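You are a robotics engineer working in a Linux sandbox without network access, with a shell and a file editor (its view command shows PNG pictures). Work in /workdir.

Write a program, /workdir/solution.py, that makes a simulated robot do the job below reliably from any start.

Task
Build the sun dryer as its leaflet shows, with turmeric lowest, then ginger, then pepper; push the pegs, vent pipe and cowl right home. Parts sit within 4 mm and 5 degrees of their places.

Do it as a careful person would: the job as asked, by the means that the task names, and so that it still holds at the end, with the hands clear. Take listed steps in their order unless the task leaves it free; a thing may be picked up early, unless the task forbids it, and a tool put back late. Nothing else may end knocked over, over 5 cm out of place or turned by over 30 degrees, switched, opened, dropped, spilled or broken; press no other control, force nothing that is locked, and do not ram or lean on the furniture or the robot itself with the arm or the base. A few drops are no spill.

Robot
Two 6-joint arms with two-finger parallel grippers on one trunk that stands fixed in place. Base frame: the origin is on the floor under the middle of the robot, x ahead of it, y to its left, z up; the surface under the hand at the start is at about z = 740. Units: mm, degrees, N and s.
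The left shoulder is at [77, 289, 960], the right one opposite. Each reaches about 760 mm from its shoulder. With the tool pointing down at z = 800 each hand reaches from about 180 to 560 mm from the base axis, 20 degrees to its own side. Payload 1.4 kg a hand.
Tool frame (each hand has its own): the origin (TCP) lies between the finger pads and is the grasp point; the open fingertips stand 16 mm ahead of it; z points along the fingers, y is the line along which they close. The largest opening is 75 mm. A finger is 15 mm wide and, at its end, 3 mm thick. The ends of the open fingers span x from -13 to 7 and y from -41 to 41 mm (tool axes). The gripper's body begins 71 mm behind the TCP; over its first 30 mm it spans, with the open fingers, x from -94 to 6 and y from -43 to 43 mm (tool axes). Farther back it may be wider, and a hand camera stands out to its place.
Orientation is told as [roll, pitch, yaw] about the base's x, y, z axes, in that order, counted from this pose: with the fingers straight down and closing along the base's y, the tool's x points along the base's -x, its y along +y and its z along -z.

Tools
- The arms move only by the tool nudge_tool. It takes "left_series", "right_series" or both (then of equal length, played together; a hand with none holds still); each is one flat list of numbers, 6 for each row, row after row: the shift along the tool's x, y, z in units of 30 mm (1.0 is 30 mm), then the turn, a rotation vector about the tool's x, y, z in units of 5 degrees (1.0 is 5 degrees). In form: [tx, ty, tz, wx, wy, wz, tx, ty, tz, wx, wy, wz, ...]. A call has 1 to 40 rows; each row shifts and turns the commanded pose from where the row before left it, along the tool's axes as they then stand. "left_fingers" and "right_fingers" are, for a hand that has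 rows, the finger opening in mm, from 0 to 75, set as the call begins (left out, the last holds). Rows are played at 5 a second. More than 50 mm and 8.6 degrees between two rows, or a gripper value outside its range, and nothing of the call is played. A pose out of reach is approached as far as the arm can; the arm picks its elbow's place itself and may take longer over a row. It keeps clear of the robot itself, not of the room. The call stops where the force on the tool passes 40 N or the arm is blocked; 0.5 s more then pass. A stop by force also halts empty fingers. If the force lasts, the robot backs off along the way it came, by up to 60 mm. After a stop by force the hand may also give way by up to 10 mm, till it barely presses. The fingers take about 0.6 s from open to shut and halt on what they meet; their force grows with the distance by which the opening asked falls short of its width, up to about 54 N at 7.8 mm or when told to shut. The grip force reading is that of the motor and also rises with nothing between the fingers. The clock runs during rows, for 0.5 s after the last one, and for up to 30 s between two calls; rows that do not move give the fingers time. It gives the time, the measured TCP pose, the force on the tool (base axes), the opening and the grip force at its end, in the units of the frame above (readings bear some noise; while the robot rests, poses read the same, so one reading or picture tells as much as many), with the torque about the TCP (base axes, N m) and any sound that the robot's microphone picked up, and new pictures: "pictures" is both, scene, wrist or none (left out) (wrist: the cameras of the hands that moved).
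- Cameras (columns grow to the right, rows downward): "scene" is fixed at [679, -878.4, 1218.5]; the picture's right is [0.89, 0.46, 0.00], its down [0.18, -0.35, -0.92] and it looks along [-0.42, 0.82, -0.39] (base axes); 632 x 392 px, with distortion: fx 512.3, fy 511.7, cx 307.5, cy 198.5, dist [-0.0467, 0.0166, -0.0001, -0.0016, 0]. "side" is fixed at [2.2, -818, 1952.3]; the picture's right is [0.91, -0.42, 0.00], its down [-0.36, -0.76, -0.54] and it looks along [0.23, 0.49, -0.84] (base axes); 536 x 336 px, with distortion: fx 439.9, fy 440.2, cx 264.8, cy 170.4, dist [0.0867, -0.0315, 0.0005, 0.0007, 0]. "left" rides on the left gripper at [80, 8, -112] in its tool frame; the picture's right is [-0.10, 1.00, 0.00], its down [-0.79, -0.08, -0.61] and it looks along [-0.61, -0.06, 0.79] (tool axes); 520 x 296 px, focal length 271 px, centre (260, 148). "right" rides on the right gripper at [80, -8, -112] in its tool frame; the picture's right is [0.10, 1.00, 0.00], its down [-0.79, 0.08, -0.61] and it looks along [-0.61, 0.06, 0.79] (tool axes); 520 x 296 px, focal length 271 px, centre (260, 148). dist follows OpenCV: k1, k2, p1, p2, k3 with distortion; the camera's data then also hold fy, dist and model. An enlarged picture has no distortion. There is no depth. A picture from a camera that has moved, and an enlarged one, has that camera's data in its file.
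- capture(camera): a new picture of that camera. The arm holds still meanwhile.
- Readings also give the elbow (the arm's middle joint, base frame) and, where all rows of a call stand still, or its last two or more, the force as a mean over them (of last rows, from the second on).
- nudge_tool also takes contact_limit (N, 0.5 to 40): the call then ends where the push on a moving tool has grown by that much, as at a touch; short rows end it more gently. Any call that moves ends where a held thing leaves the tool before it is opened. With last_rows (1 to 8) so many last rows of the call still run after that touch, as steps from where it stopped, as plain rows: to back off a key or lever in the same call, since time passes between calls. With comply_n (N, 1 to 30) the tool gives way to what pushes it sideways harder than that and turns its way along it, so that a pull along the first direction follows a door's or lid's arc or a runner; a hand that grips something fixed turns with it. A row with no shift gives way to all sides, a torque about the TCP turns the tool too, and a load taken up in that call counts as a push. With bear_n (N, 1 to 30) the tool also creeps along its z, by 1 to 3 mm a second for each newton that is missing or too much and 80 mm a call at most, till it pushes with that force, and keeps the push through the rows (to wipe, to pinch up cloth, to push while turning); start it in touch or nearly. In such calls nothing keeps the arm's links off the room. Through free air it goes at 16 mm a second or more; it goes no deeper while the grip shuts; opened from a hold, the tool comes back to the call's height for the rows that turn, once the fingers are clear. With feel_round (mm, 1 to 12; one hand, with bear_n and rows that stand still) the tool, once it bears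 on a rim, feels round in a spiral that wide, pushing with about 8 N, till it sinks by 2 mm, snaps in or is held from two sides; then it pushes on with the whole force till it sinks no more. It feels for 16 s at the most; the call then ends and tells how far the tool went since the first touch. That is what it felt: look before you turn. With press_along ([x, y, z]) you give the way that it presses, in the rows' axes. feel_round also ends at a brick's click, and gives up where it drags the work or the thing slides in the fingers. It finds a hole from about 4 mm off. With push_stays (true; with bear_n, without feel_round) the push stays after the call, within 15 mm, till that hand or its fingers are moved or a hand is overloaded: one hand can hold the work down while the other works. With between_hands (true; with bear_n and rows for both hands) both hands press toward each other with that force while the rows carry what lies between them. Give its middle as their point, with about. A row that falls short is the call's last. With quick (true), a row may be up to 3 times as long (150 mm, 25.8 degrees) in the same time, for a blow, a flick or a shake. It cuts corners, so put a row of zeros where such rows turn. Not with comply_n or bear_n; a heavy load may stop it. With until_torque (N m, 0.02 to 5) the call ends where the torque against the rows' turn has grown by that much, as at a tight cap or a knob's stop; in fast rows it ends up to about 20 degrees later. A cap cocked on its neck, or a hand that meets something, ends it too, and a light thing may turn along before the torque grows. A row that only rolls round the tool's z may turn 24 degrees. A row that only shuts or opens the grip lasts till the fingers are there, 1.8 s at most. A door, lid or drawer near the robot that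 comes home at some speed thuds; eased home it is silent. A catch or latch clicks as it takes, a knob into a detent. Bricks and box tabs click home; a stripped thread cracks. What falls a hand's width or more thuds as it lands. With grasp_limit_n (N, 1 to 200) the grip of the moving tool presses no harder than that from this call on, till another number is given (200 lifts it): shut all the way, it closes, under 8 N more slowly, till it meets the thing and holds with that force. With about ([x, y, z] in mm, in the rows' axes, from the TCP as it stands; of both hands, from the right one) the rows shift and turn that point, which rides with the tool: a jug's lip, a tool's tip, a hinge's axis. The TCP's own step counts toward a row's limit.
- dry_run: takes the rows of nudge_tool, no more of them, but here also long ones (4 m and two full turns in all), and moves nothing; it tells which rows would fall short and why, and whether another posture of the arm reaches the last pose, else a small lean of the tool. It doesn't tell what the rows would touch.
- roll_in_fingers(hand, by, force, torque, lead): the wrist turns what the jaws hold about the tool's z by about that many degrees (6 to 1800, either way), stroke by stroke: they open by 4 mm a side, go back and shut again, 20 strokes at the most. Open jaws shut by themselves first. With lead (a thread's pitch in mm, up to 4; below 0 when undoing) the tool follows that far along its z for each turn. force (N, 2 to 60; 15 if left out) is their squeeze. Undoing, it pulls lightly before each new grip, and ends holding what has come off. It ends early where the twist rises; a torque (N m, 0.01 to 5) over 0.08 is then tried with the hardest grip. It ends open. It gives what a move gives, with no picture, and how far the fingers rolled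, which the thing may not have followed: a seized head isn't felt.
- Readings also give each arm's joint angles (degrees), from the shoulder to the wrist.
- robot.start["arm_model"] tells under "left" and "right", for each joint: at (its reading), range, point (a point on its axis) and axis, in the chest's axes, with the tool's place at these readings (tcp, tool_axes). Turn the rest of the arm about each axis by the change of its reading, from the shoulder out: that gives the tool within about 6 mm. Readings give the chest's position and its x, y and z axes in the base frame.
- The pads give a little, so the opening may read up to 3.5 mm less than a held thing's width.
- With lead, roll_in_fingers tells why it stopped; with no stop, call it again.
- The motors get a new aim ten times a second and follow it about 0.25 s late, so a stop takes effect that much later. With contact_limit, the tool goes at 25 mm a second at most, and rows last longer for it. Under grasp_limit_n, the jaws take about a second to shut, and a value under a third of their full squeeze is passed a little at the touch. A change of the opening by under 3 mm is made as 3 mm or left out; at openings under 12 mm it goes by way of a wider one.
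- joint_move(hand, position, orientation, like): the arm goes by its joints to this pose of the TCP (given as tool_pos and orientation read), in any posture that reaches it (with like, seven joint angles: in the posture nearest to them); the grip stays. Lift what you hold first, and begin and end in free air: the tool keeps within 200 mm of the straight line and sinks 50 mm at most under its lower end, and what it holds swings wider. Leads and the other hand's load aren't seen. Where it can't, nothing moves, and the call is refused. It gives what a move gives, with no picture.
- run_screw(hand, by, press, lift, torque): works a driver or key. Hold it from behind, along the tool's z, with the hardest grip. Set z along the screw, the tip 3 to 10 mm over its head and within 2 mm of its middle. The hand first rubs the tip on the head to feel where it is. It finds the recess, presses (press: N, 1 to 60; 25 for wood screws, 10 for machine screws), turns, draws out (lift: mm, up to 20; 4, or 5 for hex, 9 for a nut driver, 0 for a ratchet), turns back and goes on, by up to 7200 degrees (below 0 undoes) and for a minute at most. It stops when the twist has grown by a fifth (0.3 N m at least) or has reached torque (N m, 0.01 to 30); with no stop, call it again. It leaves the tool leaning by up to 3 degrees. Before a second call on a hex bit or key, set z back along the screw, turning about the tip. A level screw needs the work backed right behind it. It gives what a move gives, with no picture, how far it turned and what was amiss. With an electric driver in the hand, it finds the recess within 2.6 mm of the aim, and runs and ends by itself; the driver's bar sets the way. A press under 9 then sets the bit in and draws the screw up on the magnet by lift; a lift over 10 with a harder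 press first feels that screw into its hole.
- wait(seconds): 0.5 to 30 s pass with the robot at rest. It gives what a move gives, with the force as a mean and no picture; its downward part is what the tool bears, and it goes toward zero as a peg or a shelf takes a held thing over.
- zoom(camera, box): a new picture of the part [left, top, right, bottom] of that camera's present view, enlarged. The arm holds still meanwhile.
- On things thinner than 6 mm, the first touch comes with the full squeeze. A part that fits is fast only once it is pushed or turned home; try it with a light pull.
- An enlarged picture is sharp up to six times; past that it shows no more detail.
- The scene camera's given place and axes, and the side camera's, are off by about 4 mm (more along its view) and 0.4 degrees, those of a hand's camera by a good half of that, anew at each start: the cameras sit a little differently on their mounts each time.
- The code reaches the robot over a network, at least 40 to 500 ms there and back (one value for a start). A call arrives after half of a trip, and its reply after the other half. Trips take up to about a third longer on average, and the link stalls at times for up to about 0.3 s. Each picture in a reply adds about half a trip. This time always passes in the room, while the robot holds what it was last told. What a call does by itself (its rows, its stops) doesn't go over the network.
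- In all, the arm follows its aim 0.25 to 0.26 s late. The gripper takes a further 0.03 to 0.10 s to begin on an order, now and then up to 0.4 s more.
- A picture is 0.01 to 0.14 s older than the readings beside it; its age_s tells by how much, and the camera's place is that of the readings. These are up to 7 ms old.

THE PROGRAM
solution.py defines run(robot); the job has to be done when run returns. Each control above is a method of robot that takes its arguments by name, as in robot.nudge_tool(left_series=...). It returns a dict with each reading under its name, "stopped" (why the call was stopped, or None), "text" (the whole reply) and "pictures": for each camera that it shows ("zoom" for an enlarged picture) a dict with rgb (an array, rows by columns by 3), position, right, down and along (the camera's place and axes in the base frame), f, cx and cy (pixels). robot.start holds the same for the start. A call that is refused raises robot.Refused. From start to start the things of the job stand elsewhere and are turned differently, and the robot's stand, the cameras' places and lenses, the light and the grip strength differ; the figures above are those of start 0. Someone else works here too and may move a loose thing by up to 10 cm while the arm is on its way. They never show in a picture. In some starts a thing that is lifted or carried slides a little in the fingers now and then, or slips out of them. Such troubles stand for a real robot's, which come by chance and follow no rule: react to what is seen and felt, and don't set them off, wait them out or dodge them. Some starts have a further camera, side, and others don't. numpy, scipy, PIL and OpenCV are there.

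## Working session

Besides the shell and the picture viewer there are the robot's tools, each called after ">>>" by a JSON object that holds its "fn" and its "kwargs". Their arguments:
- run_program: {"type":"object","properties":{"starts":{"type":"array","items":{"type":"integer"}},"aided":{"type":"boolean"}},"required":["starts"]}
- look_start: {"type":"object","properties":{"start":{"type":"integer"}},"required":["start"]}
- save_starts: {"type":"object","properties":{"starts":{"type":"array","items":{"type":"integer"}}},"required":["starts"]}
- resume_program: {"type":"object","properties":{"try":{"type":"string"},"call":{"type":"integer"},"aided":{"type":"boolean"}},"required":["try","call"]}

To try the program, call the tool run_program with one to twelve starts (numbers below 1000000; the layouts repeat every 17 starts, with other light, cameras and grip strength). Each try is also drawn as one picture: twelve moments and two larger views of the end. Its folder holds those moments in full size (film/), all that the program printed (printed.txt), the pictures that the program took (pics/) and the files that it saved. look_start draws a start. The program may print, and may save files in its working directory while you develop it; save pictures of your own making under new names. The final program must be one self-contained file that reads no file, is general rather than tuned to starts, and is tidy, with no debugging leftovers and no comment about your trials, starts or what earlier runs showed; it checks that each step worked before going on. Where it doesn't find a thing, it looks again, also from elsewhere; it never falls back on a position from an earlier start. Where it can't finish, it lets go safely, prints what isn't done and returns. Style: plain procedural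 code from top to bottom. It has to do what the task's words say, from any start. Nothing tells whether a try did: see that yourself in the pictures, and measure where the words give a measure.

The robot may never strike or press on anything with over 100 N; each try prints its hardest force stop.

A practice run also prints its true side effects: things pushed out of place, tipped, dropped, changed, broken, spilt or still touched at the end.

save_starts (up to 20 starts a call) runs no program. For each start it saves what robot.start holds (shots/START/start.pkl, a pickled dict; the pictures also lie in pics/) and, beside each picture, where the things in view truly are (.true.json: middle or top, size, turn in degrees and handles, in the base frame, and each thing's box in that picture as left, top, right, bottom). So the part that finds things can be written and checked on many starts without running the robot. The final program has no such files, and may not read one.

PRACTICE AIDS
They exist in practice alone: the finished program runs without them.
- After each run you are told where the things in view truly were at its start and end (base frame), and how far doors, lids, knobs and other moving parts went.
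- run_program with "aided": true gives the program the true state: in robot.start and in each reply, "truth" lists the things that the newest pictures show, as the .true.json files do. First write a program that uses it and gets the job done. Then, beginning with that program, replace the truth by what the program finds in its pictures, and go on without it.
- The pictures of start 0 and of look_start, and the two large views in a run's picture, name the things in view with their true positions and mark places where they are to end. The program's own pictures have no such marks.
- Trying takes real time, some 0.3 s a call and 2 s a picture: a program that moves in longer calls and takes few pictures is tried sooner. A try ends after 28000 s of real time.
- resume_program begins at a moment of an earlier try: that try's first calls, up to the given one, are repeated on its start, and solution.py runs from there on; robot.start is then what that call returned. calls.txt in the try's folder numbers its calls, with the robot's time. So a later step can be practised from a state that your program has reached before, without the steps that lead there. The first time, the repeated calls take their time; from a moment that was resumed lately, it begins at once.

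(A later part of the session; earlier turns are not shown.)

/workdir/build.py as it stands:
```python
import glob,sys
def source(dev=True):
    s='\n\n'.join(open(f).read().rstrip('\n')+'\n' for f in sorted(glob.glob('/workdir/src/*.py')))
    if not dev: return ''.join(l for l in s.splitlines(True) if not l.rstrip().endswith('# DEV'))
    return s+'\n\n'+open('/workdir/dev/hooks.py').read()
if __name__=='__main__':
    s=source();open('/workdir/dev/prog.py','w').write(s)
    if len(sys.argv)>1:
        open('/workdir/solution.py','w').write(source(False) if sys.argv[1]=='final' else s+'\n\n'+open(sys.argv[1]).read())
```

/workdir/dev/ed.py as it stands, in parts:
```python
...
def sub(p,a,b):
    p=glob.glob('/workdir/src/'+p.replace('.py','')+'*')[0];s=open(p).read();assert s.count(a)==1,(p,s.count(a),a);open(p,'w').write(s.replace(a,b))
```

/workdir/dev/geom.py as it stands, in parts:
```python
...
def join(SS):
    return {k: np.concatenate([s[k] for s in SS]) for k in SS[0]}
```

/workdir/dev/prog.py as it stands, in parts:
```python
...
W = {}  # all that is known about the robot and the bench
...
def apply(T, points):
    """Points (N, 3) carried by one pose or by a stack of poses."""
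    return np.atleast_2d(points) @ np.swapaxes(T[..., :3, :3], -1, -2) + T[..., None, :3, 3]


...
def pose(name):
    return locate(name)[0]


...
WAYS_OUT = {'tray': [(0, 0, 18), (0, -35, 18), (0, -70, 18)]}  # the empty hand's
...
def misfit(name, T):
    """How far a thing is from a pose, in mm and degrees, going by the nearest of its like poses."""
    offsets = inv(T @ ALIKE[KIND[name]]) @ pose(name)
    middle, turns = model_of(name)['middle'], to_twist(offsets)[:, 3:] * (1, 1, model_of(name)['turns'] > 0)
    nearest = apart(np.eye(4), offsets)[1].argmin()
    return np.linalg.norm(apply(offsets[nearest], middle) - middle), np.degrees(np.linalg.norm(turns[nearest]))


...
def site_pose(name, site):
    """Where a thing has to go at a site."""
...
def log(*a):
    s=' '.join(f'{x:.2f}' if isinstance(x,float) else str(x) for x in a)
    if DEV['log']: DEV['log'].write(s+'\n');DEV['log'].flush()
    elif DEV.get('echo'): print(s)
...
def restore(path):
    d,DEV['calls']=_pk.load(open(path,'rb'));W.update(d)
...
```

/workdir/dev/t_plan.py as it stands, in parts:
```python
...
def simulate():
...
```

```bash
cd /workdir; cat src/20_models.py; cat src/70_motion.py
```

```text
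# ---------------------------------------------------------------- solid models

COLOURS = {'table': (175, 175, 165), 'slate': (75, 74, 80), 'pine': (215, 172, 115), 'teak': (170, 105, 60),
           'black': (42, 42, 44), 'peg': (95, 48, 42), 'metal': (175, 175, 175), 'hole': (35, 28, 24),
           'spice': (105, 100, 90), 'robot': (50, 48, 46), 'paper': (205, 195, 180)}
MATERIALS = list(COLOURS)
MIRRORING = [MATERIALS.index('metal'), MATERIALS.index('table')]  # edges between these are faint and go either way
LOG_COLOURS = np.log(np.array(list(COLOURS.values()), float) + 20)


def box(x0, x1, y0, y1, z0, z1):
    return np.array([(x, y, z) for x in (x0, x1) for y in (y0, y1) for z in (z0, z1)], float)


def prism(section, low, high, axis):
    return np.array([np.insert(np.array(p, float), axis, w) for w in (low, high) for p in section])


def lathe(*profile):
    angles = np.arange(32) * np.pi / 16
    return np.array([(r * np.cos(a), r * np.sin(a), z) for r, z in profile for a in angles])


def mirrored(solids, axis):
    flip = np.where(np.arange(3) == axis, -1.0, 1.0)
    return solids + [(material, corners * flip) for material, corners in solids]


def make_model(solids, boxes=(), kg=0.0, turns=1):
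    """solids are convex (material, corners); boxes (limits, then the radius of upright edges) serve collision checks.

    turns is the model's symmetry about z: 1, 2, or 0 for a round thing."""
    planes, owner, edges, corners = [], [], [], []
    for index, (_, points) in enumerate(solids):
        hull = ConvexHull(points)
        face = (np.abs(hull.equations[:, None] - hull.equations).max(2) < 1e-5).argmax(1)
        for triangle, own, neighbours in zip(hull.simplices + len(corners), face, face[hull.neighbors]):
            edges += [np.delete(triangle, k) for k in range(3) if own < neighbours[k]]
        planes += list(hull.equations[np.unique(face)])
        owner += [index] * len(np.unique(face))
        corners += list(points)
    corners = np.array(corners)
    middle = (corners.min(0) + corners.max(0)) / 2
    boxes = np.array([(*limits, 0)[:7] for limits in boxes], float)
    return dict(solids=solids, planes=np.array(planes), owner=np.array(owner), edges=np.array(edges), corners=corners,
                first=np.searchsorted(owner, np.arange(len(solids))), middle=middle, kg=kg, turns=turns,
                materials=np.array([MATERIALS.index(material) for material, _ in solids]),
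                radius=np.linalg.norm(corners - middle, axis=1).max(), boxes=boxes)


def base_model():
    end = ('pine', prism([(70.6, 20), (79, 20), (79, 40), (73, 40), (70.6, 36)], 72, 88.5, 0))
    slot = [('pine', prism([(88.5, 20), (98, 20), (98, 40), (90.9, 40), (88.5, 36)], -79, 79, 1)),
            ('pine', prism([(62, 20), (71.5, 20), (71.5, 36), (69.1, 40), (62, 40)], -48, 48, 1))] + mirrored([end], 1)
    return make_model([('slate', box(-119.5, 119.5, -84.5, 84.5, 0, 19.6))] + mirrored(slot, 0),
                      [(-120, 120, -85, 85, 0, 20), (62, 98, -79, 79, 20, 40), (-98, -62, -79, 79, 20, 40)], 2.0, 2)


def side_model():
    """The board lies about x = 0, with its runners toward +x."""
    solids = [('teak', box(-8, 1, -70, 70, 0, 125)), ('teak', box(1, 8, -54.2, 54.2, 0, 125)),
              ('teak', np.vstack([box(-8, 8, -18, 18, 125, 155.5), box(-5, 5, -15, 15, 159, 160)])),
              ('hole', box(-8.05, 8.05, -4, 4, 140, 148))] + mirrored([('teak', box(1, 8, 61.8, 70, 0, 125))], 1)
    for z in RUNNERS:
        solids.append(('pine', prism([(-52, z - 5), (52, z - 5), (52, z - 3), (46, z), (-46, z), (-52, z - 3)], 8, 18, 0)))
    return make_model(solids, [(-8, 8, -70, 70, 0, 125), (-8, 8, -18, 18, 125, 160)]
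                      + [(8, 18, -52, 52, z - 5, z) for z in RUNNERS], 0.21)


def panel_model(glazed):
    edge = [(75, 0), (78, 4), (78, 120), (75, 124)]
    if glazed:
        solids = mirrored([('pine', prism(edge + [(66, 124), (66, 0)], -3, 3, 1))], 0)
        solids += [('pine', box(-66, 66, -3, 3, 0, 12)), ('pine', box(-66, 66, -3, 3, 112, 124))]
    else:
        solids = [('black', prism(edge + [(-x, z) for x, z in edge], -3, 3, 1))]
    return make_model(solids, [(-78, 78, -3, 3, 0, 124)], 0.08, 2)


def tray_model():
    end = ('pine', prism([(62.5, -49), (67.5, -49), (70.5, -42), (70.5, 42), (67.5, 49), (62.5, 49)], 0, 18, 2))
    solids = mirrored([end], 0) + mirrored([('pine', box(-62.5, 62.5, 42.4, 49, 0, 18))], 1)
    boxes = [(-70.5, 70.5, -49, 49, 0, 6), (-70.5, 70.5, -49, -42.4, 0, 18), (-70.5, 70.5, 42.4, 49, 0, 18),
             (-70.5, -62.5, -49, 49, 0, 18), (62.5, 70.5, -49, 49, 0, 18)]
    return make_model(solids + [('spice', box(-62.5, 62.5, -42.4, 42.4, 0, 3))], boxes, 0.06, 2)


def roof_model():
    end = [('teak', box(88.8, 115, -62, 62, 0, 12)), ('teak', box(62, 71.2, -62, 62, 0, 12))]
    end += mirrored([('teak', box(71.2, 88.8, 18.8, 62, 0, 12))], 1)
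    solids = mirrored(end, 0) + mirrored([('teak', box(-115, 115, 62, 80, 0, 12))], 1)
    solids += [('teak', box(-22, 22, -62, 62, 0, 12)), ('metal', lathe((19, 12), (19, 28))),
               ('hole', lathe((14, 27), (14, 28.05)))]
    return make_model(solids, [(-115, 115, -80, 80, 0, 12), (-19, 19, -19, 19, 12, 28, 19)], 0.28, 2)


def peg_model():
    """The axis is x, with the tip toward +x and the underside of the head at x = 0."""
    shaft = np.vstack([box(-0.2, 22.1, -3.35, 3.35, -3.35, 3.35), box(29.1, 29.2, -1.8, 1.8, -1.8, 1.8)])
    return make_model([('peg', box(-17.8, -0.2, -6.8, 6.8, -6.8, 6.8)), ('peg', shaft)],
                      [(-18, 0, -7, 7, -7, 7), (0, 29, -3.5, 3.5, -3.5, 3.5)], 0.005)


def pipe_model():
    """The axis is z, with the narrow end at z = 0."""
    solids = [('black', lathe((14.6, 13.9), (14.6, 53.2), (13.9, 54))), ('black', lathe((10.4, 0), (12, 3.6), (12, 13.9))),
              ('hole', lathe((8.9, -0.05), (8.9, 1))), ('hole', lathe((11.5, 53), (11.5, 54.05)))]
    return make_model(solids, [(-14.6, 14.6, -14.6, 14.6, 0, 54, 14.6)], 0.02, 0)


def cowl_model():
    solids = [('metal', lathe((24, 13), (24, 21), (1.6, 29.1))), ('metal', lathe((18.4, 0), (18.4, 10.2))),
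              ('hole', lathe((15, 10), (15, 13)))]
    return make_model(solids, [(-24, 24, -24, 24, 13, 23, 24), (-18.5, 18.5, -18.5, 18.5, 0, 29, 18.5)], 0.03, 0)


def holder_model():
    solids = [('pine', box(-110, 110, -70, 70, 0, 12))]
    for x, gap in ((-85, 9), (-25, 9), (35, 4), (85, 4)):
        solids += [('pine', box(x + gap, x + gap + 8, -60, 60, 12, 32)), ('pine', box(x - gap - 8, x - gap, -60, 60, 12, 32))]
    return make_model(solids, [(-110, 110, -70, 70, 0, 32)])


def leaflet_model():
    """x runs up the sheet and z out of its face. Of the print, only the dryer's view from above is drawn."""
    solids = [('paper', box(4, 301, -210, 210, -3, 0)), ('teak', box(16, 85, -169, -73, 0, 0.05))]
    solids += [('paper', box(24, 76, y - 16, y, 0, 0.1)) for y in (-96, -130)]
    return make_model(solids, [(0, 304, -212, 212, -120, 0)])


def hand_model(gap):
    g = gap / 2
    blade = np.array([(x, g + y, z) for z, front, thick in ((16, -5, 3), (-37, -45, 20), (-59, -45, 27))
                      for x in (front, 7) for y in (0, thick)], float)
    heel = prism([(-45, -37), (-93, -54), (-93, -59), (-45, -59)], g, g + 27, 1)
    return make_model(mirrored([('robot', blade), ('robot', heel)], 1) + [('robot', box(-96, 8, -50 - g / 2, 50 + g / 2, -90, -59))])


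RUNNERS = (30, 62, 94)
SHELF = shift(160, 0, 859)  # the front edge of the robot's own shelf, on which its arms stand
MODELS = {'base': base_model(), 'side': side_model(), 'back': panel_model(False), 'pane': panel_model(True),
          'tray': tray_model(), 'roof': roof_model(), 'peg': peg_model(), 'pipe': pipe_model(), 'cowl': cowl_model(),
          'holder': holder_model(), 'leaflet': leaflet_model(),
          'shelf': make_model([('robot', box(-245, 0, -433, 433, -65, 0))], [(-245, 1.5, -435, 435, -66, 1)])}
TRAYS = ('turmeric', 'ginger', 'pepper')
KIND = {'base': 'base', 'holder': 'holder', 'leaflet': 'leaflet', 'side 1': 'side', 'side 2': 'side', 'back': 'back',
        'pane': 'pane', 'turmeric': 'tray', 'ginger': 'tray', 'pepper': 'tray', 'roof': 'roof', 'peg 1': 'peg',
        'peg 2': 'peg', 'pipe': 'pipe', 'cowl': 'cowl', 'rack': 'rack', 'shelf': 'shelf'}
IN_HOLDER = {'side 1': shift(-85, 0, 12), 'side 2': shift(-25, 0, 12) @ turn('z', 180),
             'back': shift(35, 0, 12) @ turn('z', 90), 'pane': shift(85, 0, 12) @ turn('z', 90)}
MODELS['rack'] = make_model(MODELS['holder']['solids'] + [
    (material, apply(T, corners)) for name, T in IN_HOLDER.items() for material, corners in MODELS[KIND[name]]['solids']])
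# How each thing can rest on the bench, the usual way first.
REST_POSES = {kind: [np.eye(4)] for kind in MODELS}
REST_POSES.update(peg=[shift(-5.5, 0, 7)], leaflet=[turn('y', -62)],
                  pipe=[shift(27, 0, 14.6) @ turn('y', -90), np.eye(4), shift(z=54) @ turn('y', 180)])


def model_of(name):
    return MODELS[KIND[name]]


def lookalikes(name, T):
    """A pose and, for things whose ends or faces are hard to tell apart from afar, the same turned round."""
    turned = {'pipe': shift(z=54) @ turn('x', 180), 'peg': shift(11) @ turn('z', 180), 'side': turn('z', 180)}
    return [T, T @ turned[KIND[name]]] if KIND[name] in turned else [T]
# ---------------------------------------------------------------- moving

ROW_UNITS = np.r_[30.0, 30, 30, np.radians([5, 5, 5])]
STICTION = np.array([0.04, 0.15, 0.1, 0.24, 0.28, 0.26])  # degrees by which a moving joint trails its aim
STIFFNESS = np.array([310.0, 350, 300, 12, 12, 12])  # N m per radian
HARDEST_PUSH = 32


class Setback(Exception):
    """A step did not work; its text says how."""


def mishap(hand, text):
    """The setback for a move that didn't get through: a slip if the fingers have shut, else as the text says."""
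    name = W['held'][hand]
    return Setback(f'the {name} slipped out of the fingers' if name and W['state'][hand]['gap'] < 1.5 else text)


def control(name, **arguments):
    try:
        reply = getattr(W['robot'], name)(**arguments)
    except W['robot'].Refused as refusal:
        raise Setback(f'the robot refused: {refusal}') from None
    take_readings(reply)
    W['snaps'] += str(reply.get('heard', '')).count('snap')
    return reply


def nudge(hand, steps, **options):
    """Plays steps (poses, each in the tool's axes after the one before) and keeps track of the arm's aim."""
    rows = to_twist(np.asarray(steps)) / ROW_UNITS
    reply = control('nudge_tool', **{hand + '_series': rows.ravel().tolist()}, **options)
    aims = [W['aim'][hand]]
    for step in from_twist(rows * ROW_UNITS):
        aims += list(between(aims[-1], aims[-1] @ step, 8))
    W['aim'][hand] = aims[apart(np.array(aims), W['state'][hand]['read'])[0].argmin() if reply['stopped'] else -1]
    if 'measured' in str(reply['stopped']):
        W['aim'][hand] = W['state'][hand]['read']
    return not reply['stopped']


def follow(hand, q, **options):
    """Goes through true joint angles, one a row. Tells whether the arm got through without a stop."""
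    errors, state, last = W['x'][W['arms'][hand]], W['state'][hand], true_joints(hand)
    play, trail, aims = state['play'], W['trail'][hand], [state['q']]
    for row in q:
        moving = np.abs(row - last) > 0.04
        trail = np.where(moving, np.sign(row - last) * STICTION, trail)
        play = -np.sign(trail[0]) if moving[0] else play
        last = np.where(moving, row, last)
        aims.append(row - error_terms(hand, row - errors[:6], play) @ errors + trail - W['trail'][hand])
    poses = link_frames(hand, np.array(aims), nominal_mount(hand))[5]
    steps = inv(poses[:-1]) @ poses[1:]
    through = all(nudge(hand, steps[first:first + 40], **options) for first in range(0, len(steps), 40))
    moved = W['state'][hand]['q'] - state['q']
    short = np.clip(W['trail'][hand] + aims[-1] - W['state'][hand]['q'], -STICTION, STICTION)
    W['trail'][hand] = np.where(np.abs(moved) > 0.5, trail, short)
    return through


def eased(count):
    return (1 - np.cos(np.linspace(0, np.pi, count + 1)[1:, None])) / 2


def travel(hand, path):
    for goal in path[1:]:
        start = true_joints(hand)
        tool = tool_at(hand, np.linspace(start, goal, 21))
        mm, degrees = apart(tool[:-1], tool[1:])
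        count = int(max(20 * mm.max() / 22, 20 * degrees.max() / 4.6, min(mm.sum() / 6, 10))) + 3
        if not follow(hand, start + (goal - start) * eased(count)):
            raise mishap(hand, 'the arm was stopped on its way')
        log('  leg', hand, apart(W['aim'][hand], W['state'][hand]['read'])[0], W['state'][hand]['q'])  # DEV
        relax(hand)
        W['aim'][hand] = W['state'][hand]['read']


def glide(hand, T, pace=8.0, **options):
    """Takes the tool straight to a pose, by pace mm a row. Tells whether that was in reach and met no stop."""
    slack = from_twist(W['x'][W['nodes'][hand]['at']])
    mm, degrees = apart(pose(hand), T)
    q = joints_for(hand, between(pose(hand), T, int(max(mm / pace, 2 * degrees / pace)) + 1) @ inv(slack))
    return joint_room(hand, q).min() > -3 and follow(hand, q, **options)


def miss(hand, T, points, free=(0, 0, 0)):
    """How far points that ride with the tool are from where the pose T puts them, save along a free direction."""
    errors = apply(T @ inv(pose(hand)), points) - points
    return np.linalg.norm(errors - 0.7 * np.outer(errors @ free, free), axis=1).max()


def settle(hand, T, tolerance, free=(0, 0, 1), tries=5):
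    """Goes to a pose in free air and corrects what the soft joints leave."""
    name, misses = W['held'][hand], [np.inf]
    for k in range(tries):
        misses.append(miss(hand, T, outline(name) if name else apply(pose(hand), [(0, 0, 10), (0, 0, -30), (20, 0, 0)]), free))
        log('  miss', misses[-1])  # DEV
        if misses[-1] < tolerance * (1 + k ** 2 / 12):
            break
        if (min(misses[-2:]) > 4.5 and misses[-1] > 0.75 * misses[-2]) or not glide(hand, T, 6):
            raise mishap(hand, 'something held the arm up')
    W['aim'][hand] = W['state'][hand]['read']


def set_fingers(hand, gap, **options):
    """Opens or shuts the fingers. A stop by force halts them, so then they are told once more."""
    for _ in range(2):
        if nudge(hand, [np.eye(4)] * 3, **{hand + '_fingers': float(gap)}, **options):
            break


def relax(hand):
    """Takes the arm's aim back to where the tool is, so that it no longer presses."""
    mm, degrees = apart(W['aim'][hand], W['state'][hand]['read'])
    if mm > 3:
        log('  lead', tw(inv(W['state'][hand]['read']) @ W['aim'][hand]))  # DEV
        poses = np.concatenate([[W['aim'][hand]], between(W['aim'][hand], W['state'][hand]['read'], int(mm / 10 + degrees / 4) + 2)])
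        nudge(hand, inv(poses[:-1]) @ poses[1:])


def press_down(hand, point):
    """Pushes straight down at a point, harder by steps, until something snaps. Tells whether it did.

    Each joint's aim leads by its share of the torque, so that the soft wrist pushes without tilting the tool."""
    points, axes = joint_axes(hand, link_frames(hand, true_joints(hand), pose('mount ' + hand)))
    lead = np.degrees((axes * np.cross((point - points) / 1000, (0, 0, -1))).sum(1) / STIFFNESS)
    start, snaps, force = W['state'][hand]['q'], W['snaps'], 0

    def ramp(forces):
        poses = link_frames(hand, start + np.outer(forces, lead), nominal_mount(hand))[5]
        return nudge(hand, inv(poses[:-1]) @ poses[1:])

    while force < HARDEST_PUSH and W['snaps'] == snaps:
        force += 4
        if not ramp(force - np.array([4, 2, 0, 0, 0])):
            return W['snaps'] > snaps
    ramp(np.linspace(force, 0, force // 3 + 2))
    return W['snaps'] > snaps
```

```bash
cd /workdir; ls -d runs/*start335 runs/*start352 runs/*start403 runs/*start318 runs/*start301 2>/dev/null; for d in $(ls -d runs/*start335 runs/*start352); do echo == $d; grep -n "PLAN pepper" -A 60 $d/log.txt | grep -v "miss \|leg \|  at " | cut -c1-190 | head -40; done
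```

```text
runs/051_start301
runs/054_start318
runs/056_start335
runs/057_start403
runs/058_start403
runs/061_start403
runs/062_start403
runs/063_start352
== runs/056_start335
1867:PLAN pepper left 33.49 base [ 42.    45.7   24.39   0.   150.01  -0.  ]
1868-== checkpoint pepper call 466 cpu 53 wall 747
1869-  [467] 725s nudge_tool left n3 0.0mm pos[450.2, 7.7, 859.7] F[3.6, -3.02, -0.22] gap14.8 g0.0 left_fingers=14.6
1870-  [468] 730s nudge_tool left n20 354.5mm pos[279.3, 282.1, 823.6] F[2.0, 0.7, 0.4] gap14.8 g0.0 
1872-  lead [-2.84  2.65 -3.3  -0.3  -0.18  0.82]
1873-  [469] 731s nudge_tool left n2 5.1mm pos[277.7, 281.2, 820.1] F[0.1, -0.5, 2.3] gap14.8 g0.1 
1874-  [470] 731s capture camera=scene
1875-  [471] 731s capture camera=left
1876-    snap 471
1877-      fit scene f512 shelf m0.76 n291 w0.2 d0.3mm 0.0deg
1878-      fit scene f512 base m0.82 n189 w0.1 d0.1mm 0.0deg
1879-      fit scene f512 holder m0.92 n511 w0.1 d0.1mm 0.1deg
1880-      fit scene f512 side 1 m0.91 n88 w0.1 d0.1mm 0.0deg
1881-      fit scene f512 side 2 m0.73 n115 w0.1 d0.1mm 0.0deg
1882-      fit scene f512 back m0.89 n66 w0.1 d0.3mm 0.0deg
1883-      fit scene f512 pane m0.90 n146 w0.2 d0.1mm 0.0deg
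1884-      fit scene f512 roof m0.96 n418 w0.1 d0.1mm 0.0deg
1885-      fit scene f512 leaflet m0.77 n283 w0.2 d0.3mm 0.1deg
1886-      fit scene f512 cowl m0.85 n58 w0.1 d0.2mm 0.0deg
1887-      fit scene f512 peg 1 m0.91 n28 w0.2 d0.0mm 0.0deg
1888-      fit scene f512 peg 2 m0.82 n26 w0.1 d0.1mm 0.0deg
1889-      fit scene f512 ginger m0.70 n27 w0.1 d0.3mm 0.0deg
1890-    snap 471b
1891-      fit left f271 shelf m0.42 n22 w0.6 d0.6mm 0.1deg
1892-      fit left f271 base m0.97 n175 w0.4 d1.4mm 0.1deg
1893-      fit left f271 side 1 m0.96 n20 w0.2 d0.2mm 0.0deg
1894-      fit left f271 side 2 m1.00 n12 w0.2 d0.3mm 0.0deg
1895-      fit left f271 roof m0.87 n234 w0.2 d0.1mm 0.1deg
1896-      fit left f271 leaflet m0.77 n139 w0.3 d0.5mm 0.1deg
1897-      fit left f271 pipe m0.89 n94 w0.3 d0.3mm 0.0deg
1898-      fit left f271 cowl m0.97 n130 w0.4 d0.4mm 0.0deg
1899-      fit left f271 peg 2 m0.92 n35 w0.3 d0.4mm 0.2deg
1900-  [472] 731s zoom camera=left box=[0, 0, 409, 233]
1901-  [473] 731s zoom camera=scene box=[233, 128, 338, 193]
1902-    snap 473
1903-    snap 473b
1904-      fit left f344 pepper m0.94 n199 w1.1 d1.0mm 0.1deg
1905-      fit scene f3062 pepper m0.95 n361 w0.7 d0.6mm 0.2deg
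1906-  place pepper [0.94 0.95] (np.float64(0.6790804298992053), np.float64(0.06780939802394552))
1907-    truth pepper in base [-311.52  305.75    8.15] est [-313.69  304.82    7.81] yaw 131.00 est -49.00 tilt 0 [740.0, 758.0] [141.0, 98.0, 18.0]
== runs/063_start352
1688:PLAN pepper left 31.43 base [ 42.    45.7   24.39   0.   150.01  -0.  ]
1689-== checkpoint pepper call 463 cpu 43 wall 557
1690-  [464] 793s nudge_tool left n3 0.0mm pos[449.0, -1.8, 883.5] F[4.28, -1.36, -0.74] gap14.9 g0.0 left_fingers=14.6
1691-  [465] 797s nudge_tool left n19 354.6mm pos[280.6, 279.1, 822.0] F[1.1, -0.4, 0.0] gap14.9 g0.0 
1693-  lead [ 1.49  0.73 -4.14 -0.78  0.76  0.14]
1694-  [466] 799s nudge_tool left n2 4.5mm pos[281.5, 278.2, 819.9] F[-1.6, -1.0, 0.9] gap14.9 g0.0 
1695-  [467] 799s capture camera=scene
1696-  [468] 799s capture camera=left
1697-    snap 468
1698-      fit scene f512 shelf m0.72 n231 w0.2 d0.2mm 0.0deg
1699-      fit scene f512 base m0.98 n158 w0.1 d0.1mm 0.0deg
1700-      fit scene f512 holder m0.94 n391 w0.1 d0.0mm 0.0deg
1701-      fit scene f512 side 1 m0.92 n97 w0.1 d0.1mm 0.0deg
1702-      fit scene f512 side 2 m0.97 n95 w0.1 d0.1mm 0.0deg
1703-      fit scene f512 back m1.00 n70 w0.1 d0.0mm 0.0deg
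1704-      fit scene f512 pane m0.70 n121 w0.1 d0.2mm 0.0deg
1705-      fit scene f512 roof m0.97 n387 w0.1 d0.1mm 0.0deg
1706-      fit scene f512 leaflet m0.75 n262 w0.1 d0.2mm 0.1deg
1707-      fit scene f512 peg 1 m0.87 n31 w0.1 d0.0mm 0.0deg
1708-    snap 468b
1709-      fit left f271 shelf m0.49 n25 w0.6 d0.4mm 0.1deg
1710-      fit left f271 base m0.96 n186 w0.4 d0.6mm 0.1deg
1711-      fit left f271 roof m0.87 n228 w0.2 d0.1mm 0.1deg
1712-      fit left f271 leaflet m0.81 n143 w0.3 d0.5mm 0.1deg
1713-      fit left f271 pipe m0.86 n83 w0.3 d0.4mm 0.0deg
1714-      fit left f271 cowl m0.96 n129 w0.3 d0.4mm 0.0deg
1715-      fit left f271 peg 2 m0.95 n34 w0.2 d0.5mm 0.1deg
1716-  [469] 799s zoom camera=left box=[0, 0, 389, 222]
1717-  [470] 799s zoom camera=scene box=[165, 162, 271, 227]
1718-    snap 470
1719-    snap 470b
1720-      fit left f362 pepper m0.92 n193 w1.1 d0.9mm 0.0deg
1721-      fit scene f3044 pepper m0.95 n257 w0.6 d0.9mm 0.1deg
1722-  place pepper [0.92 0.95] (np.float64(0.547356834202205), np.float64(0.06342026128610205))
1723-    truth pepper in base [-312.57  304.67    8.4 ] est [-313.34  305.13    8.  ] yaw 131.00 est -49.30 tilt 0 [740.0, 758.0] [141.0, 98.0, 18.0]
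1724-  [471] 803s nudge_tool left n5 14.7mm pos[287.7, 267.6, 830.1] F[0.0, 0.8, -1.0] gap14.9 g0.1 
1726-  [472] 806s nudge_tool left n12 56.1mm pos[286.9, 273.3, 775.1] F[0.7, 0.1, 1.4] gap14.9 g0.1 
1729-  [473] 807s nudge_tool left n1 5.0mm pos[290.1, 271.1, 777.6] F[0.7, 0.5, -1.1] gap14.9 g0.0 
1731-  [474] 808s nudge_tool left n1 5.0mm pos[287.7, 273.1, 774.7] F[-1.6, -1.1, 0.0] gap14.9 g0.1 
1733-  [475] 808s capture camera=left
```

```bash
cd /workdir; cat src/60_plan.py
```

```text
# ---------------------------------------------------------------- clearance

ROOM = [(-200, 1000, -1500, 1500, 0, TABLE, 0), (850, 1000, -1500, 1500, 0, 2000, 0)]  # the bench and the wall
ARM_BALLS = ((0, [(0, 0, -70, 50), (10, 0, -10, 55)]),
             (1, [(0, 0, z, 38) for z in (60, 110, 160, 210)] + [(0, 0, 264, 52)]),
             (2, [(x, 0, 60, 38) for x in (30, 75, 120, 165, 205)] + [(245, 0, 60, 46)]),
             (3, [(35, 0, 40, 40), (74, 0, 40, 44)]),
             (5, [(-44, 0, -170, 38), (-44, 0, -135, 34), (-44, 0, -105, 36), (-76, 0, -100, 20), (86, 0, -122, 27)]
              + [(x, 0, -123, 15) for x in (-5, 13, 31, 49, 67)]))
PARK = np.array([-35.0, -10, 85, 70, 90, 0])
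TRAVEL_ROOM = 16.0
JOINT_WEIGHTS = np.array([1, 1, 1, 0.6, 0.5, 0.35])


def arm_balls(hand, q):
    """Centres and radii of the balls that stand for an arm, down to its gripper's body."""
    frames = link_frames(hand, q, pose('mount ' + hand))
    centres = [apply(frames[link], np.array(balls)[:, :3]) for link, balls in ARM_BALLS]
    return np.concatenate(centres, -2), np.array([ball[3] for _, balls in ARM_BALLS for ball in balls], float)


def gripper_balls(gap):
    """Balls (x, y, z, radius) that stand for the fingers and their guide, in the tool's frame."""
    balls = [(-60, 13, -52, 13), (-83, 13, -60, 12)]
    for z in (14.5, 10, 4, -3, -11, -20, -31, -47):
        front, radius = np.interp(z, (-37, 16), (-45, -5)), np.interp(z, (-59, -37, 16), (27, 20, 3)) / 2
        balls += [(x, radius, z, radius) for x in np.linspace(front + radius, 7 - radius, 3)]
    balls = np.array(balls) + (0, gap / 2, 0, 0)
    guide = [(x, y, -76, 19) for x in (-80, -56, -32, -8) for y in (12, 34 + gap / 4)]
    balls = np.vstack([balls, guide])
    return np.vstack([balls, balls * (1, -1, 1, 1)])


def load_balls(name, T):
    """Small balls over the outline of a thing that has the pose T."""
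    points = []
    for limits in model_of(name)['boxes']:
        low, high, inset = limits[0:6:2] + 3, limits[1:6:2] - 3, 0.2 * limits[6] * np.array([1, 1, 0])
        points += itertools.product(*[np.linspace(a, b, int(np.ceil(max(b - a - 5, 0) / 26)) + 1)
                                      for a, b in zip(low + inset, high - inset)])
    return np.column_stack([apply(T, points), np.full(len(points), 3.0)])


def thing_boxes(name, T):
    return [(T, limits, 0.0) for limits in model_of(name)['boxes']]


def obstacles(hand, leave_out=(), other_arm=True):
    """What a hand must keep clear of, as (frame, limits, padding)."""
    found = [(np.eye(4), np.array(limits, float), 0.0) for limits in ROOM + W['unseen']]
    for name in W['things']:
        if name not in leave_out:
            found += thing_boxes(name, pose(name))
    other = OTHER[hand]
    q = true_joints(other) if other_arm else PARK
    centres, radii = arm_balls(other, q)
    found += [(shift(*centre), np.zeros(7), radius + 15) for centre, radius in zip(centres, radii)]
    tool = link_frames(other, q, pose('mount ' + other))[5]
    return found + [(tool, np.array([-90, 5, -55, 55, -90, 10, 0.0]), 15.0)]


def past_corner(a, b):
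    """Distance from a rectangle, negative inside it, for points that lie a and b beyond two of its sides."""
    return np.where((a > 0) & (b > 0), np.sqrt(a * a + b * b), np.maximum(a, b))


def gaps_to(centres, radii, boxes):
    """For each set of balls (N, K, 3), the least distance to the boxes, from -60 (deep inside one) to 40 mm."""
    least = np.full(len(centres), 40.0)
    if not len(centres):
        return least
    centres = centres.astype(np.float32)
    low, high = centres.min(0) - radii[:, None] - 40, centres.max(0) + radii[:, None] + 40
    for T, limits, padding in boxes:
        half = (limits[1:6:2] - limits[0:6:2]) / 2
        middle, extent = apply(T, limits[0:6:2] + half)[0], np.abs(T[:3, :3]) @ half + padding
        near = ((low < middle + extent) & (high > middle - extent)).all(1)
        if near.any():
            beyond = np.abs((centres[:, near] - middle.astype(np.float32)) @ T[:3, :3].astype(np.float32))
            beyond -= (half - limits[6] * np.array([1, 1, 0])).astype(np.float32)
            across = past_corner(beyond[..., 0], beyond[..., 1]) - limits[6]
            least = np.minimum(least, (past_corner(across, beyond[..., 2]) - radii[near]).min(1) - padding)
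    return np.maximum(least, -60)


def joints_for(hand, T):
    return solve_joints(hand, T, pose('mount ' + hand))


def tool_at(hand, q):
    return link_frames(hand, q, pose('mount ' + hand))[5]


def joint_room(hand, q):
    """Degrees to the nearest joint limit; negative out of reach."""
    both = np.stack([q, q - W['x'][W['arms'][hand]][:6]])
    return np.nan_to_num(np.minimum(both - JOINT_MIN, JOINT_MAX - both).min(-1).min(0), nan=-99)


def clearance(hand, q, balls, boxes, least_room=0):
    """Least distance (mm) of an arm, with the given balls on its tool, from the boxes and from itself; -99 out of reach."""
    result = np.full(len(q), -99.0)
    reached = np.flatnonzero(joint_room(hand, q) > least_room)
    for part in np.array_split(reached, len(reached) // 400 + 1):
        arm, radii = arm_balls(hand, q[part])
        centres = np.concatenate([arm, apply(tool_at(hand, q[part]), balls[:, :3])], 1)
        radii = np.r_[radii + 3, balls[:, 3]]
        outer = np.r_[19, np.arange(25, len(radii), 5)]
        own = np.linalg.norm(centres[:, outer, None] - arm[:, None, :12], axis=-1) - radii[outer, None] - radii[:12]
        result[part] = np.minimum(gaps_to(centres[:, 2:], radii[2:], boxes), own.min((1, 2), initial=40))
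    return result


# ---------------------------------------------------------------- paths

def leg_is_free(hand, a, b, ends, balls, boxes, upright, narrow):
    """Whether the straight way in joint space is clear; within narrow (mm) of the path's ends, their own room will do."""
    q = np.linspace(a, b, int(np.linalg.norm((b - a) * JOINT_WEIGHTS) / 1.2) + 3)
    tool = tool_at(hand, q)
    tilts = np.zeros(1) if upright is None else np.degrees(np.arccos(np.clip(tool[:, 2, :3] @ upright, -1, 1)))
    if tilts.max() > max(9, tilts[0] + 1, tilts[-1] + 1):
        return False
    need = np.min([room - 0.7 + 0.12 * np.maximum(np.linalg.norm(tool[:, :3, 3] - at, axis=1) - narrow, 0) for at, room in ends], 0)
    most = min(TRAVEL_ROOM, 4 + 0.06 * np.linalg.norm(ends[0][0] - ends[1][0]))
    return (clearance(hand, q, balls, boxes, -20) > np.minimum(need, most)).all()


def sample_stops(hand, start, goal, upright, count, wide):
    """Joint angles for possible stops on the way: above and behind both ends, and scattered between them."""
    ends = tool_at(hand, np.array([start, goal]))
    raised = (shift(z=np.array([15, 30, 50, 75, 100, 130, 160.0]))[:, None] @ ends).reshape(-1, 4, 4)
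    backed = (ends @ shift(z=-np.array([20, 40, 70.0]))[:, None]).reshape(-1, 4, 4)
    T = tool_at(hand, start + (goal - start) * np.clip(RNG.uniform(-0.4, 1.4, (count, 1)), 0, 1))
    size = wide * RNG.uniform(0.2, 1, (count, 1))
    if upright is None:
        lean = RNG.normal(0, 0.3, (count, 3)) * size
    else:
        lean = np.cross(T[:, :3, :3] @ upright, (0, 0, 1))
    T[:, :3, :3] = (turn('z', RNG.normal(0, 25, count) * size[:, 0])[:, :3, :3] @ Rotation.from_rotvec(lean).as_matrix()
                    @ T[:, :3, :3])
    T[:, :3, 3] += np.column_stack([RNG.normal(0, 70, (count, 2)), RNG.uniform(-20, 220, count)]) * size
    return joints_for(hand, np.concatenate([raised, backed, T]))


def wriggle_out(hand, q, room, balls, boxes):
    """Joint angles of small steps from a tight spot into the open, each toward more room or upward."""
    stops = [q]
    for _ in range(30):
        moves = np.clip(RNG.normal(0, (4, 4, 6, 2), (120, 4)), -8, 8)
        T = tool_at(hand, stops[-1])
        tries = joints_for(hand, shift(*(T[:3, 3] + moves[:, :3]).T) @ turn('z', moves[:, 3]) @ shift(*-T[:3, 3]) @ T)
        rooms = clearance(hand, tries, balls, boxes)
        best = (rooms + 0.25 * moves[:, 2]).argmax()
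        if rooms[best] < room - 1:
            break
        stops.append(tries[best])
        if rooms[best] > TRAVEL_ROOM + 6:
            return stops
    return [q]


def way_out(hand, q, room, balls, boxes):
    """Joint angles of the stops on a short way from a tight spot into the open; a straight one if there is one."""
    T, distances = tool_at(hand, q), np.arange(6, 170, 6.0)
    directions = np.vstack([(0, 0, 1), -T[:3, 2], turn('z', np.arange(0, 360, 45.0))[:, :3, :3] @ (0.9, 0, 0.43)])
    stops = joints_for(hand, shift(*(distances[:, None, None] * directions).T) @ T)
    rooms = clearance(hand, stops.reshape(-1, 6), balls, boxes).reshape(len(directions), -1)
    works = (np.minimum.accumulate(rooms, 1) > room - 1) & (rooms > TRAVEL_ROOM + 6)
    costs = np.where(works, np.outer([1, 1.2] + [2] * 8, distances), np.inf)
    direction, count = np.unravel_index(costs.argmin(), costs.shape)
    return [q, *stops[direction, count::-6][::-1]] if works.any() else wriggle_out(hand, q, room, balls, boxes)


def search_way(hand, start, goal, balls, boxes, upright):
    """Joint angles of the stops of a clear way through sampled poses, or None."""
    rooms = clearance(hand, np.array([start, goal]), balls, boxes, -20)
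    ends = list(zip(tool_at(hand, np.array([start, goal]))[:, :3, 3], rooms))
    if leg_is_free(hand, start, goal, ends, balls, boxes, upright, 0):
        return [start, goal]
    for count, wide, narrow in ((120, 1.0, 0), (300, 1.0, 40), (400, 1.6, 90)):
        stops = sample_stops(hand, start, goal, upright, count, wide)
        room = clearance(hand, stops, balls, boxes)
        keep = (room > TRAVEL_ROOM + 6) | ((np.arange(len(stops)) < 20) & (room > rooms.min() - 1))
        stops = np.vstack([start, goal, stops[keep & (joint_room(hand, stops) > 1)][:130]])
        lengths = np.linalg.norm((stops[:, None] - stops) * JOINT_WEIGHTS, axis=2) ** 2 / 25 + 8
        free, failures = set(), np.zeros(len(stops))
        for _ in range(120):
            total, before = dijkstra(lengths + 4 * (failures[:, None] + failures), indices=1, return_predecessors=True)
            if np.isinf(total[0]):
                break
            route = [0]
            while route[-1] != 1:
                route.append(before[route[-1]])
            for a, b in zip(route, route[1:]):
                if (a, b) not in free and not leg_is_free(hand, stops[a], stops[b], ends, balls, boxes, upright, narrow):
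                    lengths[a, b] = lengths[b, a] = np.inf
                    failures[[a, b]] += 1
                    break
                free.add((a, b))
                lengths[a, b] = lengths[b, a] = min(lengths[a, b], 8)
            else:
                return list(stops[route])
    return None


def find_path(hand, start, goal, balls, boxes, upright=None):
    """Joint angles of the stops of a clear way, or None. upright is a tool direction that has to stay up."""
    rooms = clearance(hand, np.array([start, goal]), balls, boxes, -20)
    if joint_room(hand, goal) < -1 or rooms[1] < -3:
        return None
    ends = list(zip(tool_at(hand, np.array([start, goal]))[:, :3, 3], rooms))
    if leg_is_free(hand, start, goal, ends, balls, boxes, upright, 80 * (np.linalg.norm(ends[0][0] - ends[1][0]) < 80)):
        return [start, goal]
    first, last = [way_out(hand, q, room, balls, boxes) if room < TRAVEL_ROOM + 3 else [q] for q, room in zip((start, goal), rooms)]
    middle = search_way(hand, first[-1], last[-1], balls, boxes, upright)
    if middle is None:
        return None
    stops, path = first[1:] + middle[1:-1] + last[::-1], [start]
    while stops:
        skip = next((k for k in range(len(stops) - 1, 0, -1) if leg_is_free(hand, path[-1], stops[k], ends, balls, boxes, upright, 0)), 0)
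        path, stops = path + [stops[skip]], stops[skip + 1:]
    return path


# ---------------------------------------------------------------- grasps

def grasp_table(points, across, tilts, width, play, bite=10):
    """Tool poses on a thing: the fingers close along its axis `across`, lean about it and reach `bite` past a point.

    Each point comes with a cost; play is the room beside each open finger."""
    poses, costs = [], []
    for (x, y, z, cost), tilt, flip in itertools.product(points, tilts, (0, 180)):
        poses.append(shift(x, y, z) @ turn('z', 90 * (across == 'x')) @ turn('y', tilt) @ turn('z', flip) @ DOWN
                     @ shift(z=bite - 16))
        costs.append(cost + abs(tilt) / 30)
    return dict(poses=np.array(poses), costs=np.array(costs), widths=np.full(len(poses), width),
                openings=np.full(len(poses), width + 2 * play))


def join_grasps(*tables):
    return {key: np.concatenate([table[key] for table in tables]) for key in tables[0]}


SPINS = turn('z', np.arange(0, 360, 15.0))
PANEL_GRASPS = grasp_table([(x, 0, 124 - depth, abs(x) / 10 + cost) for x in (-54, -36, -18, 0, 18, 36, 54)
                            for depth, cost in ((26, 0), (16, 1.5), (8, 3), (4, 5), (0, 8))], 'y', range(-84, 85, 6), 6, 4)
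GRASPS = {
    'side': join_grasps(
        grasp_table([(0, y, z, abs(y) / 8 + (z - 122) / 6) for y in (-8, 0, 8) for z in (122, 134, 146)]
                    + [(0, -40, 113, 8), (0, 40, 113, 8)], 'x', range(-90, 91, 5), 16, 7),
        grasp_table([(0, 0, 140, 8), (0, 0, 146, 10), (-3.5, 0, 142, 16), (3.5, 0, 142, 16)], 'y', range(-80, 81, 5), 36, 7, 6)),
    'back': PANEL_GRASPS, 'pane': PANEL_GRASPS,
    'tray': grasp_table([(x, -45.7, z, abs(x) / 15 + (z - 12) / 2) for x in range(-48, 49, 12) for z in (12, 14)],
                        'y', range(-48, 49, 6), 6.6, 4, 4),
    'roof': grasp_table([(0, 0, z, z - 20) for z in (20, 22, 24)], 'y', range(0, 46, 5), 38, 7, 6),
    'peg': join_grasps(
        grasp_table([(x, 0, z, z + (-10 - x) / 3) for x in (-10, -13) for z in (0, 1.5, 3)], 'y', range(-60, 61, 5), 14, 6, 4.5),
        grasp_table([(x, 0, 0, 14 + x / 3) for x in (10, 15, 20)], 'y', range(-60, 61, 5), 7, 5, 4.5),
        *[grasp_table([(-9, 0, 0, 12)], 'x', (-tilt, tilt), 18, 3.5, -1 - 4.95 * np.cos(np.radians(tilt - 45)))
          for tilt in range(20, 71, 5)]),  # by the head's two ends, with the fingertips just short of the shaft
    'pipe': grasp_table([(0, 0, z, abs(z - 40) / 4) for z in (24, 34, 40, 45)], 'y', range(0, 181, 5), 29.2, 7, 7),
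    'cowl': grasp_table([(0, 0, 17, 0)], 'y', range(0, 66, 5), 48, 7, 8)}
GRASPS['roof'] = join_grasps(*[dict(GRASPS['roof'], poses=spin @ GRASPS['roof']['poses']) for spin in SPINS[:12]])
# The turns that leave a thing as it was.
ALIKE = {'side': SPINS[:1], 'holder': SPINS[:1], 'peg': turn('x', np.arange(0, 360, 90.0)), 'pipe': SPINS, 'cowl': SPINS,
         **dict.fromkeys(('base', 'back', 'pane', 'tray', 'roof'), SPINS[::12])}
```

```bash
cd /workdir; for d in runs/056_start335 runs/063_start352; do echo == $d; n=$(grep -n "result pepper" $d/log.txt | head -1 | cut -d: -f1); head -$n $d/log.txt | tail -60 | grep -v " fit \|snap " | cut -c1-200 | tail -16; done
```

```text
== runs/056_start335
  doubt 0.49 helper False
  miss 1.58
  [507] 771s nudge_tool left n1 1.8mm pos[484.8, -75.9, 874.2] F[0.2, -2.0, 0.8] gap5.9 g60.2 
  miss 0.90
  held misfit 1.67 0.18
  [508] 772s nudge_tool left n3 0.0mm pos[484.9, -76.6, 875.3] F[-2.28, 2.21, -0.13] gap14.8 g0.1 left_fingers=14.6
  [509] 774s nudge_tool left n3 18.0mm pos[483.6, -75.6, 891.9] F[4.3, -4.0, 1.1] gap14.8 g0.1 
  [510] 775s nudge_tool left n5 34.2mm pos[496.7, -44.2, 891.4] F[1.6, -1.4, -0.3] gap14.8 g0.0 
  [511] 777s nudge_tool left n5 34.4mm pos[505.9, -11.4, 892.9] F[0.6, -0.1, -0.2] gap14.8 g0.0 
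  [512] 777s capture camera=left
  [513] 777s zoom camera=scene box=[274, 151, 379, 216]
  [514] 783s nudge_tool left n22 72.9mm pos[445.0, -23.3, 911.2] F[3.5, -0.5, -0.6] gap12.1 g0.1 left_fingers=12.0
  leg left 2.24 [ 27.76  39.1   76.92  42.54  37.91 -64.59]
  [515] 783s zoom camera=left box=[137, 0, 373, 135]
  [516] 783s zoom camera=scene box=[274, 151, 380, 216]
  result pepper [0.91 0.88] (np.float64(11.452814418187065), np.float64(0.8892127400053139))
== runs/063_start352
  miss 0.55
  held misfit 0.49 0.13
  [506] 852s nudge_tool left n3 0.0mm pos[484.7, -78.0, 873.1] F[2.48, -2.31, -0.1] gap14.9 g0.1 left_fingers=14.6
  [507] 854s nudge_tool left n3 18.1mm pos[485.0, -78.6, 889.9] F[4.9, -3.8, -0.9] gap14.9 g0.0 
  [508] 856s nudge_tool left n5 37.1mm pos[494.4, -45.7, 893.0] F[4.1, -4.8, -0.6] gap14.9 g0.1 
  [509] 858s nudge_tool left n5 36.4mm pos[506.8, -10.7, 889.0] F[-2.5, 1.2, -1.4] gap14.9 g0.0 
  [510] 858s capture camera=left
  [511] 858s zoom camera=scene box=[266, 151, 371, 216]
  [512] 860s nudge_tool left n3 0.0mm pos[506.6, -11.3, 889.3] F[4.15, -3.14, 0.34] gap12.0 g0.1 left_fingers=12.0
  [513] 866s nudge_tool left n23 84.6mm pos[459.9, -46.4, 919.3] F[0.3, -0.2, -0.3] gap12.0 g0.0 
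  leg left 1.97 [25.9  38.36 87.91 20.94 52.03 86.51]
  [514] 869s nudge_tool left n11 36.1mm pos[439.2, -21.4, 914.5] F[-4.9, -0.8, 1.7] gap12.0 g0.0 
  leg left 2.35 [ 20.65  42.91  95.22  16.6   27.29 107.54]
  [515] 869s zoom camera=left box=[142, 6, 381, 142]
  [516] 869s zoom camera=scene box=[266, 150, 371, 215]
  result pepper [0.99 0.93] (np.float64(11.787438943378621), np.float64(0.2930275033572013))
```

```bash
cd /workdir/dev; cat ed.py; python3 - <<'E'
from ed import sub
sub('80_skills','''def misfit(name, T):
    """How far a thing is from a pose, in mm and degrees, going by the nearest of its like poses."""''','''def misfit(name, T, leeway=1):
    """How far a thing is from a pose, in mm (over the leeway) and degrees, going by the nearest of its like poses."""''')
sub('80_skills','''np.linalg.norm(apply(offsets[nearest], middle) - middle), np''','''np.linalg.norm((apply(offsets[nearest], middle) - middle) / leeway), np''')
sub('80_skills','''FIRM = 200 ''','''# A part that is down in its grooves or on its socket can't be off sideways, so what is measured that way counts for less.
GUIDED = {'back': (2.2, 1.4, 0.9), 'pane': (2.2, 1.4, 0.9), 'pipe': (1.8, 1.8, 1), 'cowl': (1.8, 1.8, 1)}
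FIRM = 200 ''')
sub('80_skills','''    mm, degrees = misfit(name, site_pose(name, site))
    log('  held''','''    mm, degrees = misfit(name, site_pose(name, site), GUIDED.get(name, 1))
    log('  held''')
sub('90_job','''misfit(name, pose('base') @ W['homes'][name])
    log('  home?''','''misfit(name, pose('base') @ W['homes'][name], GUIDED.get(name, 1))
    log('  home?''')
sub('65_sites','[(0, 0, 18), (0, -35, 18), (0, -70, 18)]','[(0, 0, 23), (0, -35, 25), (0, -70, 25)]')
E
cd ..; python3 build.py; cat dev/t_plan.py | head -40; for L in $(seq 0 16); do for d in $(ls -d runs/05[0-6]_start*  runs/04[0-9]_start* 2>/dev/null | sort -r); do s=${d##*start}; if [ $((s % 17)) -eq $L ] && ls $d/ck_*.pkl >/dev/null 2>&1; then echo -n "${d#runs/} "; break; fi; done; done
```

```text
import glob
def sub(p,a,b):
    p=glob.glob('/workdir/src/'+p.replace('.py','')+'*')[0];s=open(p).read();assert s.count(a)==1,(p,s.count(a),a);open(p,'w').write(s.replace(a,b))
# usage: t_plan.py moved-thing count runs...   simulates all planning with one thing displaced
from tools import *
import prog
def fake_move(name,p):
    T=p['target'];OUT.append(f"{name[:3]}{name[-1] if name[-1] in '12' else ''}:{p['hand'][0].upper()}{p['costs']:.0f}"+('' if T['frame']=='base' else '>'))
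    W['seated'].pop(name,None)
    if 'home' in T: W['seated'][name]=T['home'];put(name,'base',T['home'],spread(.3,.1))
    elif T['frame']: put(name,T['frame'],T['seat'],spread(.3,.1))
    else: put(name,None,T['pose'],spread(.3,.1))
prog.move=fake_move
def displace(name,R):
    balls=load_balls(name,np.eye(4));boxes=[b for o in W['things'] if o!=name and W['nodes'][o]['parent']!=name for b in thing_boxes(o,pose(o))]+[(np.eye(4),np.array(u,float),0.) for u in W['unseen']]
    for _ in range(300):
        a=R.uniform(0,6.283);d=R.uniform(40,100);T=shift(d*np.cos(a),d*np.sin(a))@shift(*pose(name)[:3,3])@turn('z',R.normal(0,6))@shift(*-pose(name)[:3,3])@pose(name)
        c=apply(T[None],balls[:,:3])
        if gaps_to(c,balls[:,3],boxes)[0]>6 and c[0,:,0].min()>pose('shelf')[0,3]+10 and c[0,:,0].max()<680:
            W['nodes'][name]=dict(W['nodes'][name],pose=T);W['x'][W['nodes'][name]['at']]=0;return f'{d*np.cos(a):.0f},{d*np.sin(a):.0f}'
def simulate():
    prepare();ok=True
    for n in STEPS:
        for k in range(4):
            if n in W['seated'] and apart(W['seated'][n],W['homes'][n])[0]<1: break
            try: fake_move(n,choose_plan(n))
            except Setback: OUT.append(n+':-----');ok=False;break
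        W['seated'][n]=W['homes'][n];put(n,'base',W['homes'][n],spread(.3,.1))
    return ok
if __name__=='__main__':
  for run in sys.argv[3:]:
    for k in range(int(sys.argv[2])):
        W.clear();restore(sorted(glob.glob(f'/workdir/runs/{run}/ck_*.pkl'))[0]);OUT=[];t=time.time()
        d=displace(sys.argv[1],np.random.default_rng(k+int(run.split('start')[1]))) if sys.argv[1]!='-' else '-'
        if d is None: print(run,'no room');break
        ok=simulate();print('ok  ' if ok else 'FAIL',run[9:],'L',int(run[9:])%17,d,pose('base')[:2,3].round(),' '.join(o for o in OUT if not ok and '---' in o or '>' in o),f'{time.time()-t:.0f}s',flush=True)
056_start323 056_start324 053_start308 053_start309 053_start310 053_start311 056_start329 053_start313 054_start314 056_start332 054_start316 054_start317 056_start335 054_start319 054_start320 054_start321 056_start339 
```

```bash
cd /workdir/dev; cat > t_tray.py <<'E'
from t_plan import *
import t_plan
for run in sys.argv[1:]:
    line=f'L{int(run[9:])%17:2d} '
    for way in ([(0,0,18),(0,-35,18),(0,-70,18)],[(0,0,23),(0,-35,25),(0,-70,25)]):
        W.clear();restore(sorted(glob.glob(f'/workdir/runs/{run}/ck_*.pkl'))[0]);t_plan.OUT=[]
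        prog.WAYS_OUT['tray']=way
        ok=simulate()
        line+=('ok   ' if ok else 'FAIL ')+' '.join(o for o in t_plan.OUT if o[:3] in('tur','gin','pep') or '---' in o).ljust(46)+' | '
    print(line,flush=True)
E
(python3 t_tray.py 056_start323 056_start324 053_start308 053_start309 053_start310 053_start311 056_start329 053_start313 054_start314 > /tmp/a.txt 2>&1 &
python3 t_tray.py 056_start332 054_start316 054_start317 056_start335 054_start319 054_start320 054_start321 056_start339 > /tmp/b.txt 2>&1; wait); cat /tmp/a.txt /tmp/b.txt
```

```text
L 0 ok   tur:L28 gin:L14 pep:L15                        | ok   tur:L29 gin:L14 pep:L15                        | 
L 1 ok   tur:R15 gin:L17 pep:L21                        | ok   tur:R15 gin:L18 pep:L21                        | 
L 2 ok   tur:L16 gin:L13 pep:L13                        | ok   tur:L16 gin:L13 pep:L13                        | 
L 3 ok   tur:L18 gin:R14 pep:L20                        | ok   tur:L18 gin:R14 pep:L21                        | 
L 4 ok   tur:L41> tur:L18 gin:R13 pep:L19               | ok   tur:L32> tur:L16 gin:R13 pep:L19               | 
L 5 ok   tur:L14 gin:L14 pep:L20                        | ok   tur:L14 gin:L14 pep:L21                        | 
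L 6 ok   tur:L20 gin:L21 pep:L21                        | ok   tur:L20 gin:L21 pep:L21                        | 
L 7 ok   tur:L17 gin:L18 pep:L19                        | ok   tur:L18 gin:L18 pep:L20                        | 
L 8 ok   tur:R13 gin:R20 pep:R20                        | ok   tur:R13 gin:R20 pep:R20                        | 
L 9 ok   tur:L31> tur:L15 gin:L15 pep:L17               | ok   tur:L29> tur:L15 gin:L15 pep:L17               | 
L10 ok   tur:L16 gin:L14 pep:L18                        | ok   tur:L16 gin:L14 pep:L18                        | 
L11 ok   tur:R12 gin:R13 pep:L21                        | ok   tur:R12 gin:R13 pep:L22                        | 
L12 ok   tur:L15 gin:L16 pep:L30                        | ok   tur:L15 gin:L16 pep:L31> pep:L17               | 
L13 ok   tur:R12 gin:R13 pep:L28                        | ok   tur:R12 gin:R13 pep:L29                        | 
L14 ok   tur:L13 gin:L13 pep:L12                        | ok   tur:L13 gin:L13 pep:L12                        | 
L15 ok   tur:L13 gin:L14 pep:L14                        | ok   tur:L13 gin:L14 pep:L14                        | 
L16 ok   tur:L27> tur:L12 gin:L14 pep:L12               | ok   tur:L27> tur:L13 gin:L14 pep:L13               | 
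```

```bash
cd /workdir; python3 dev/lint.py; cat dev/empty.py; python3 build.py dev/empty.py; cat dev/sum.sh
```

```text
unused top ['run']
2361 lines; longest 138

#!/bin/bash
# usage: sum.sh runprefix
for d in /workdir/runs/$1_*; do echo "== $(basename $d) L$(( ${d##*start} % 17 )): $(tr '\n' '|' < $d/printed.txt | cut -c1-200)"; grep -E 'SETBACK|VERDICT|SEEK|DROPPED' $d/log.txt -n | cut -c1-170; done
```

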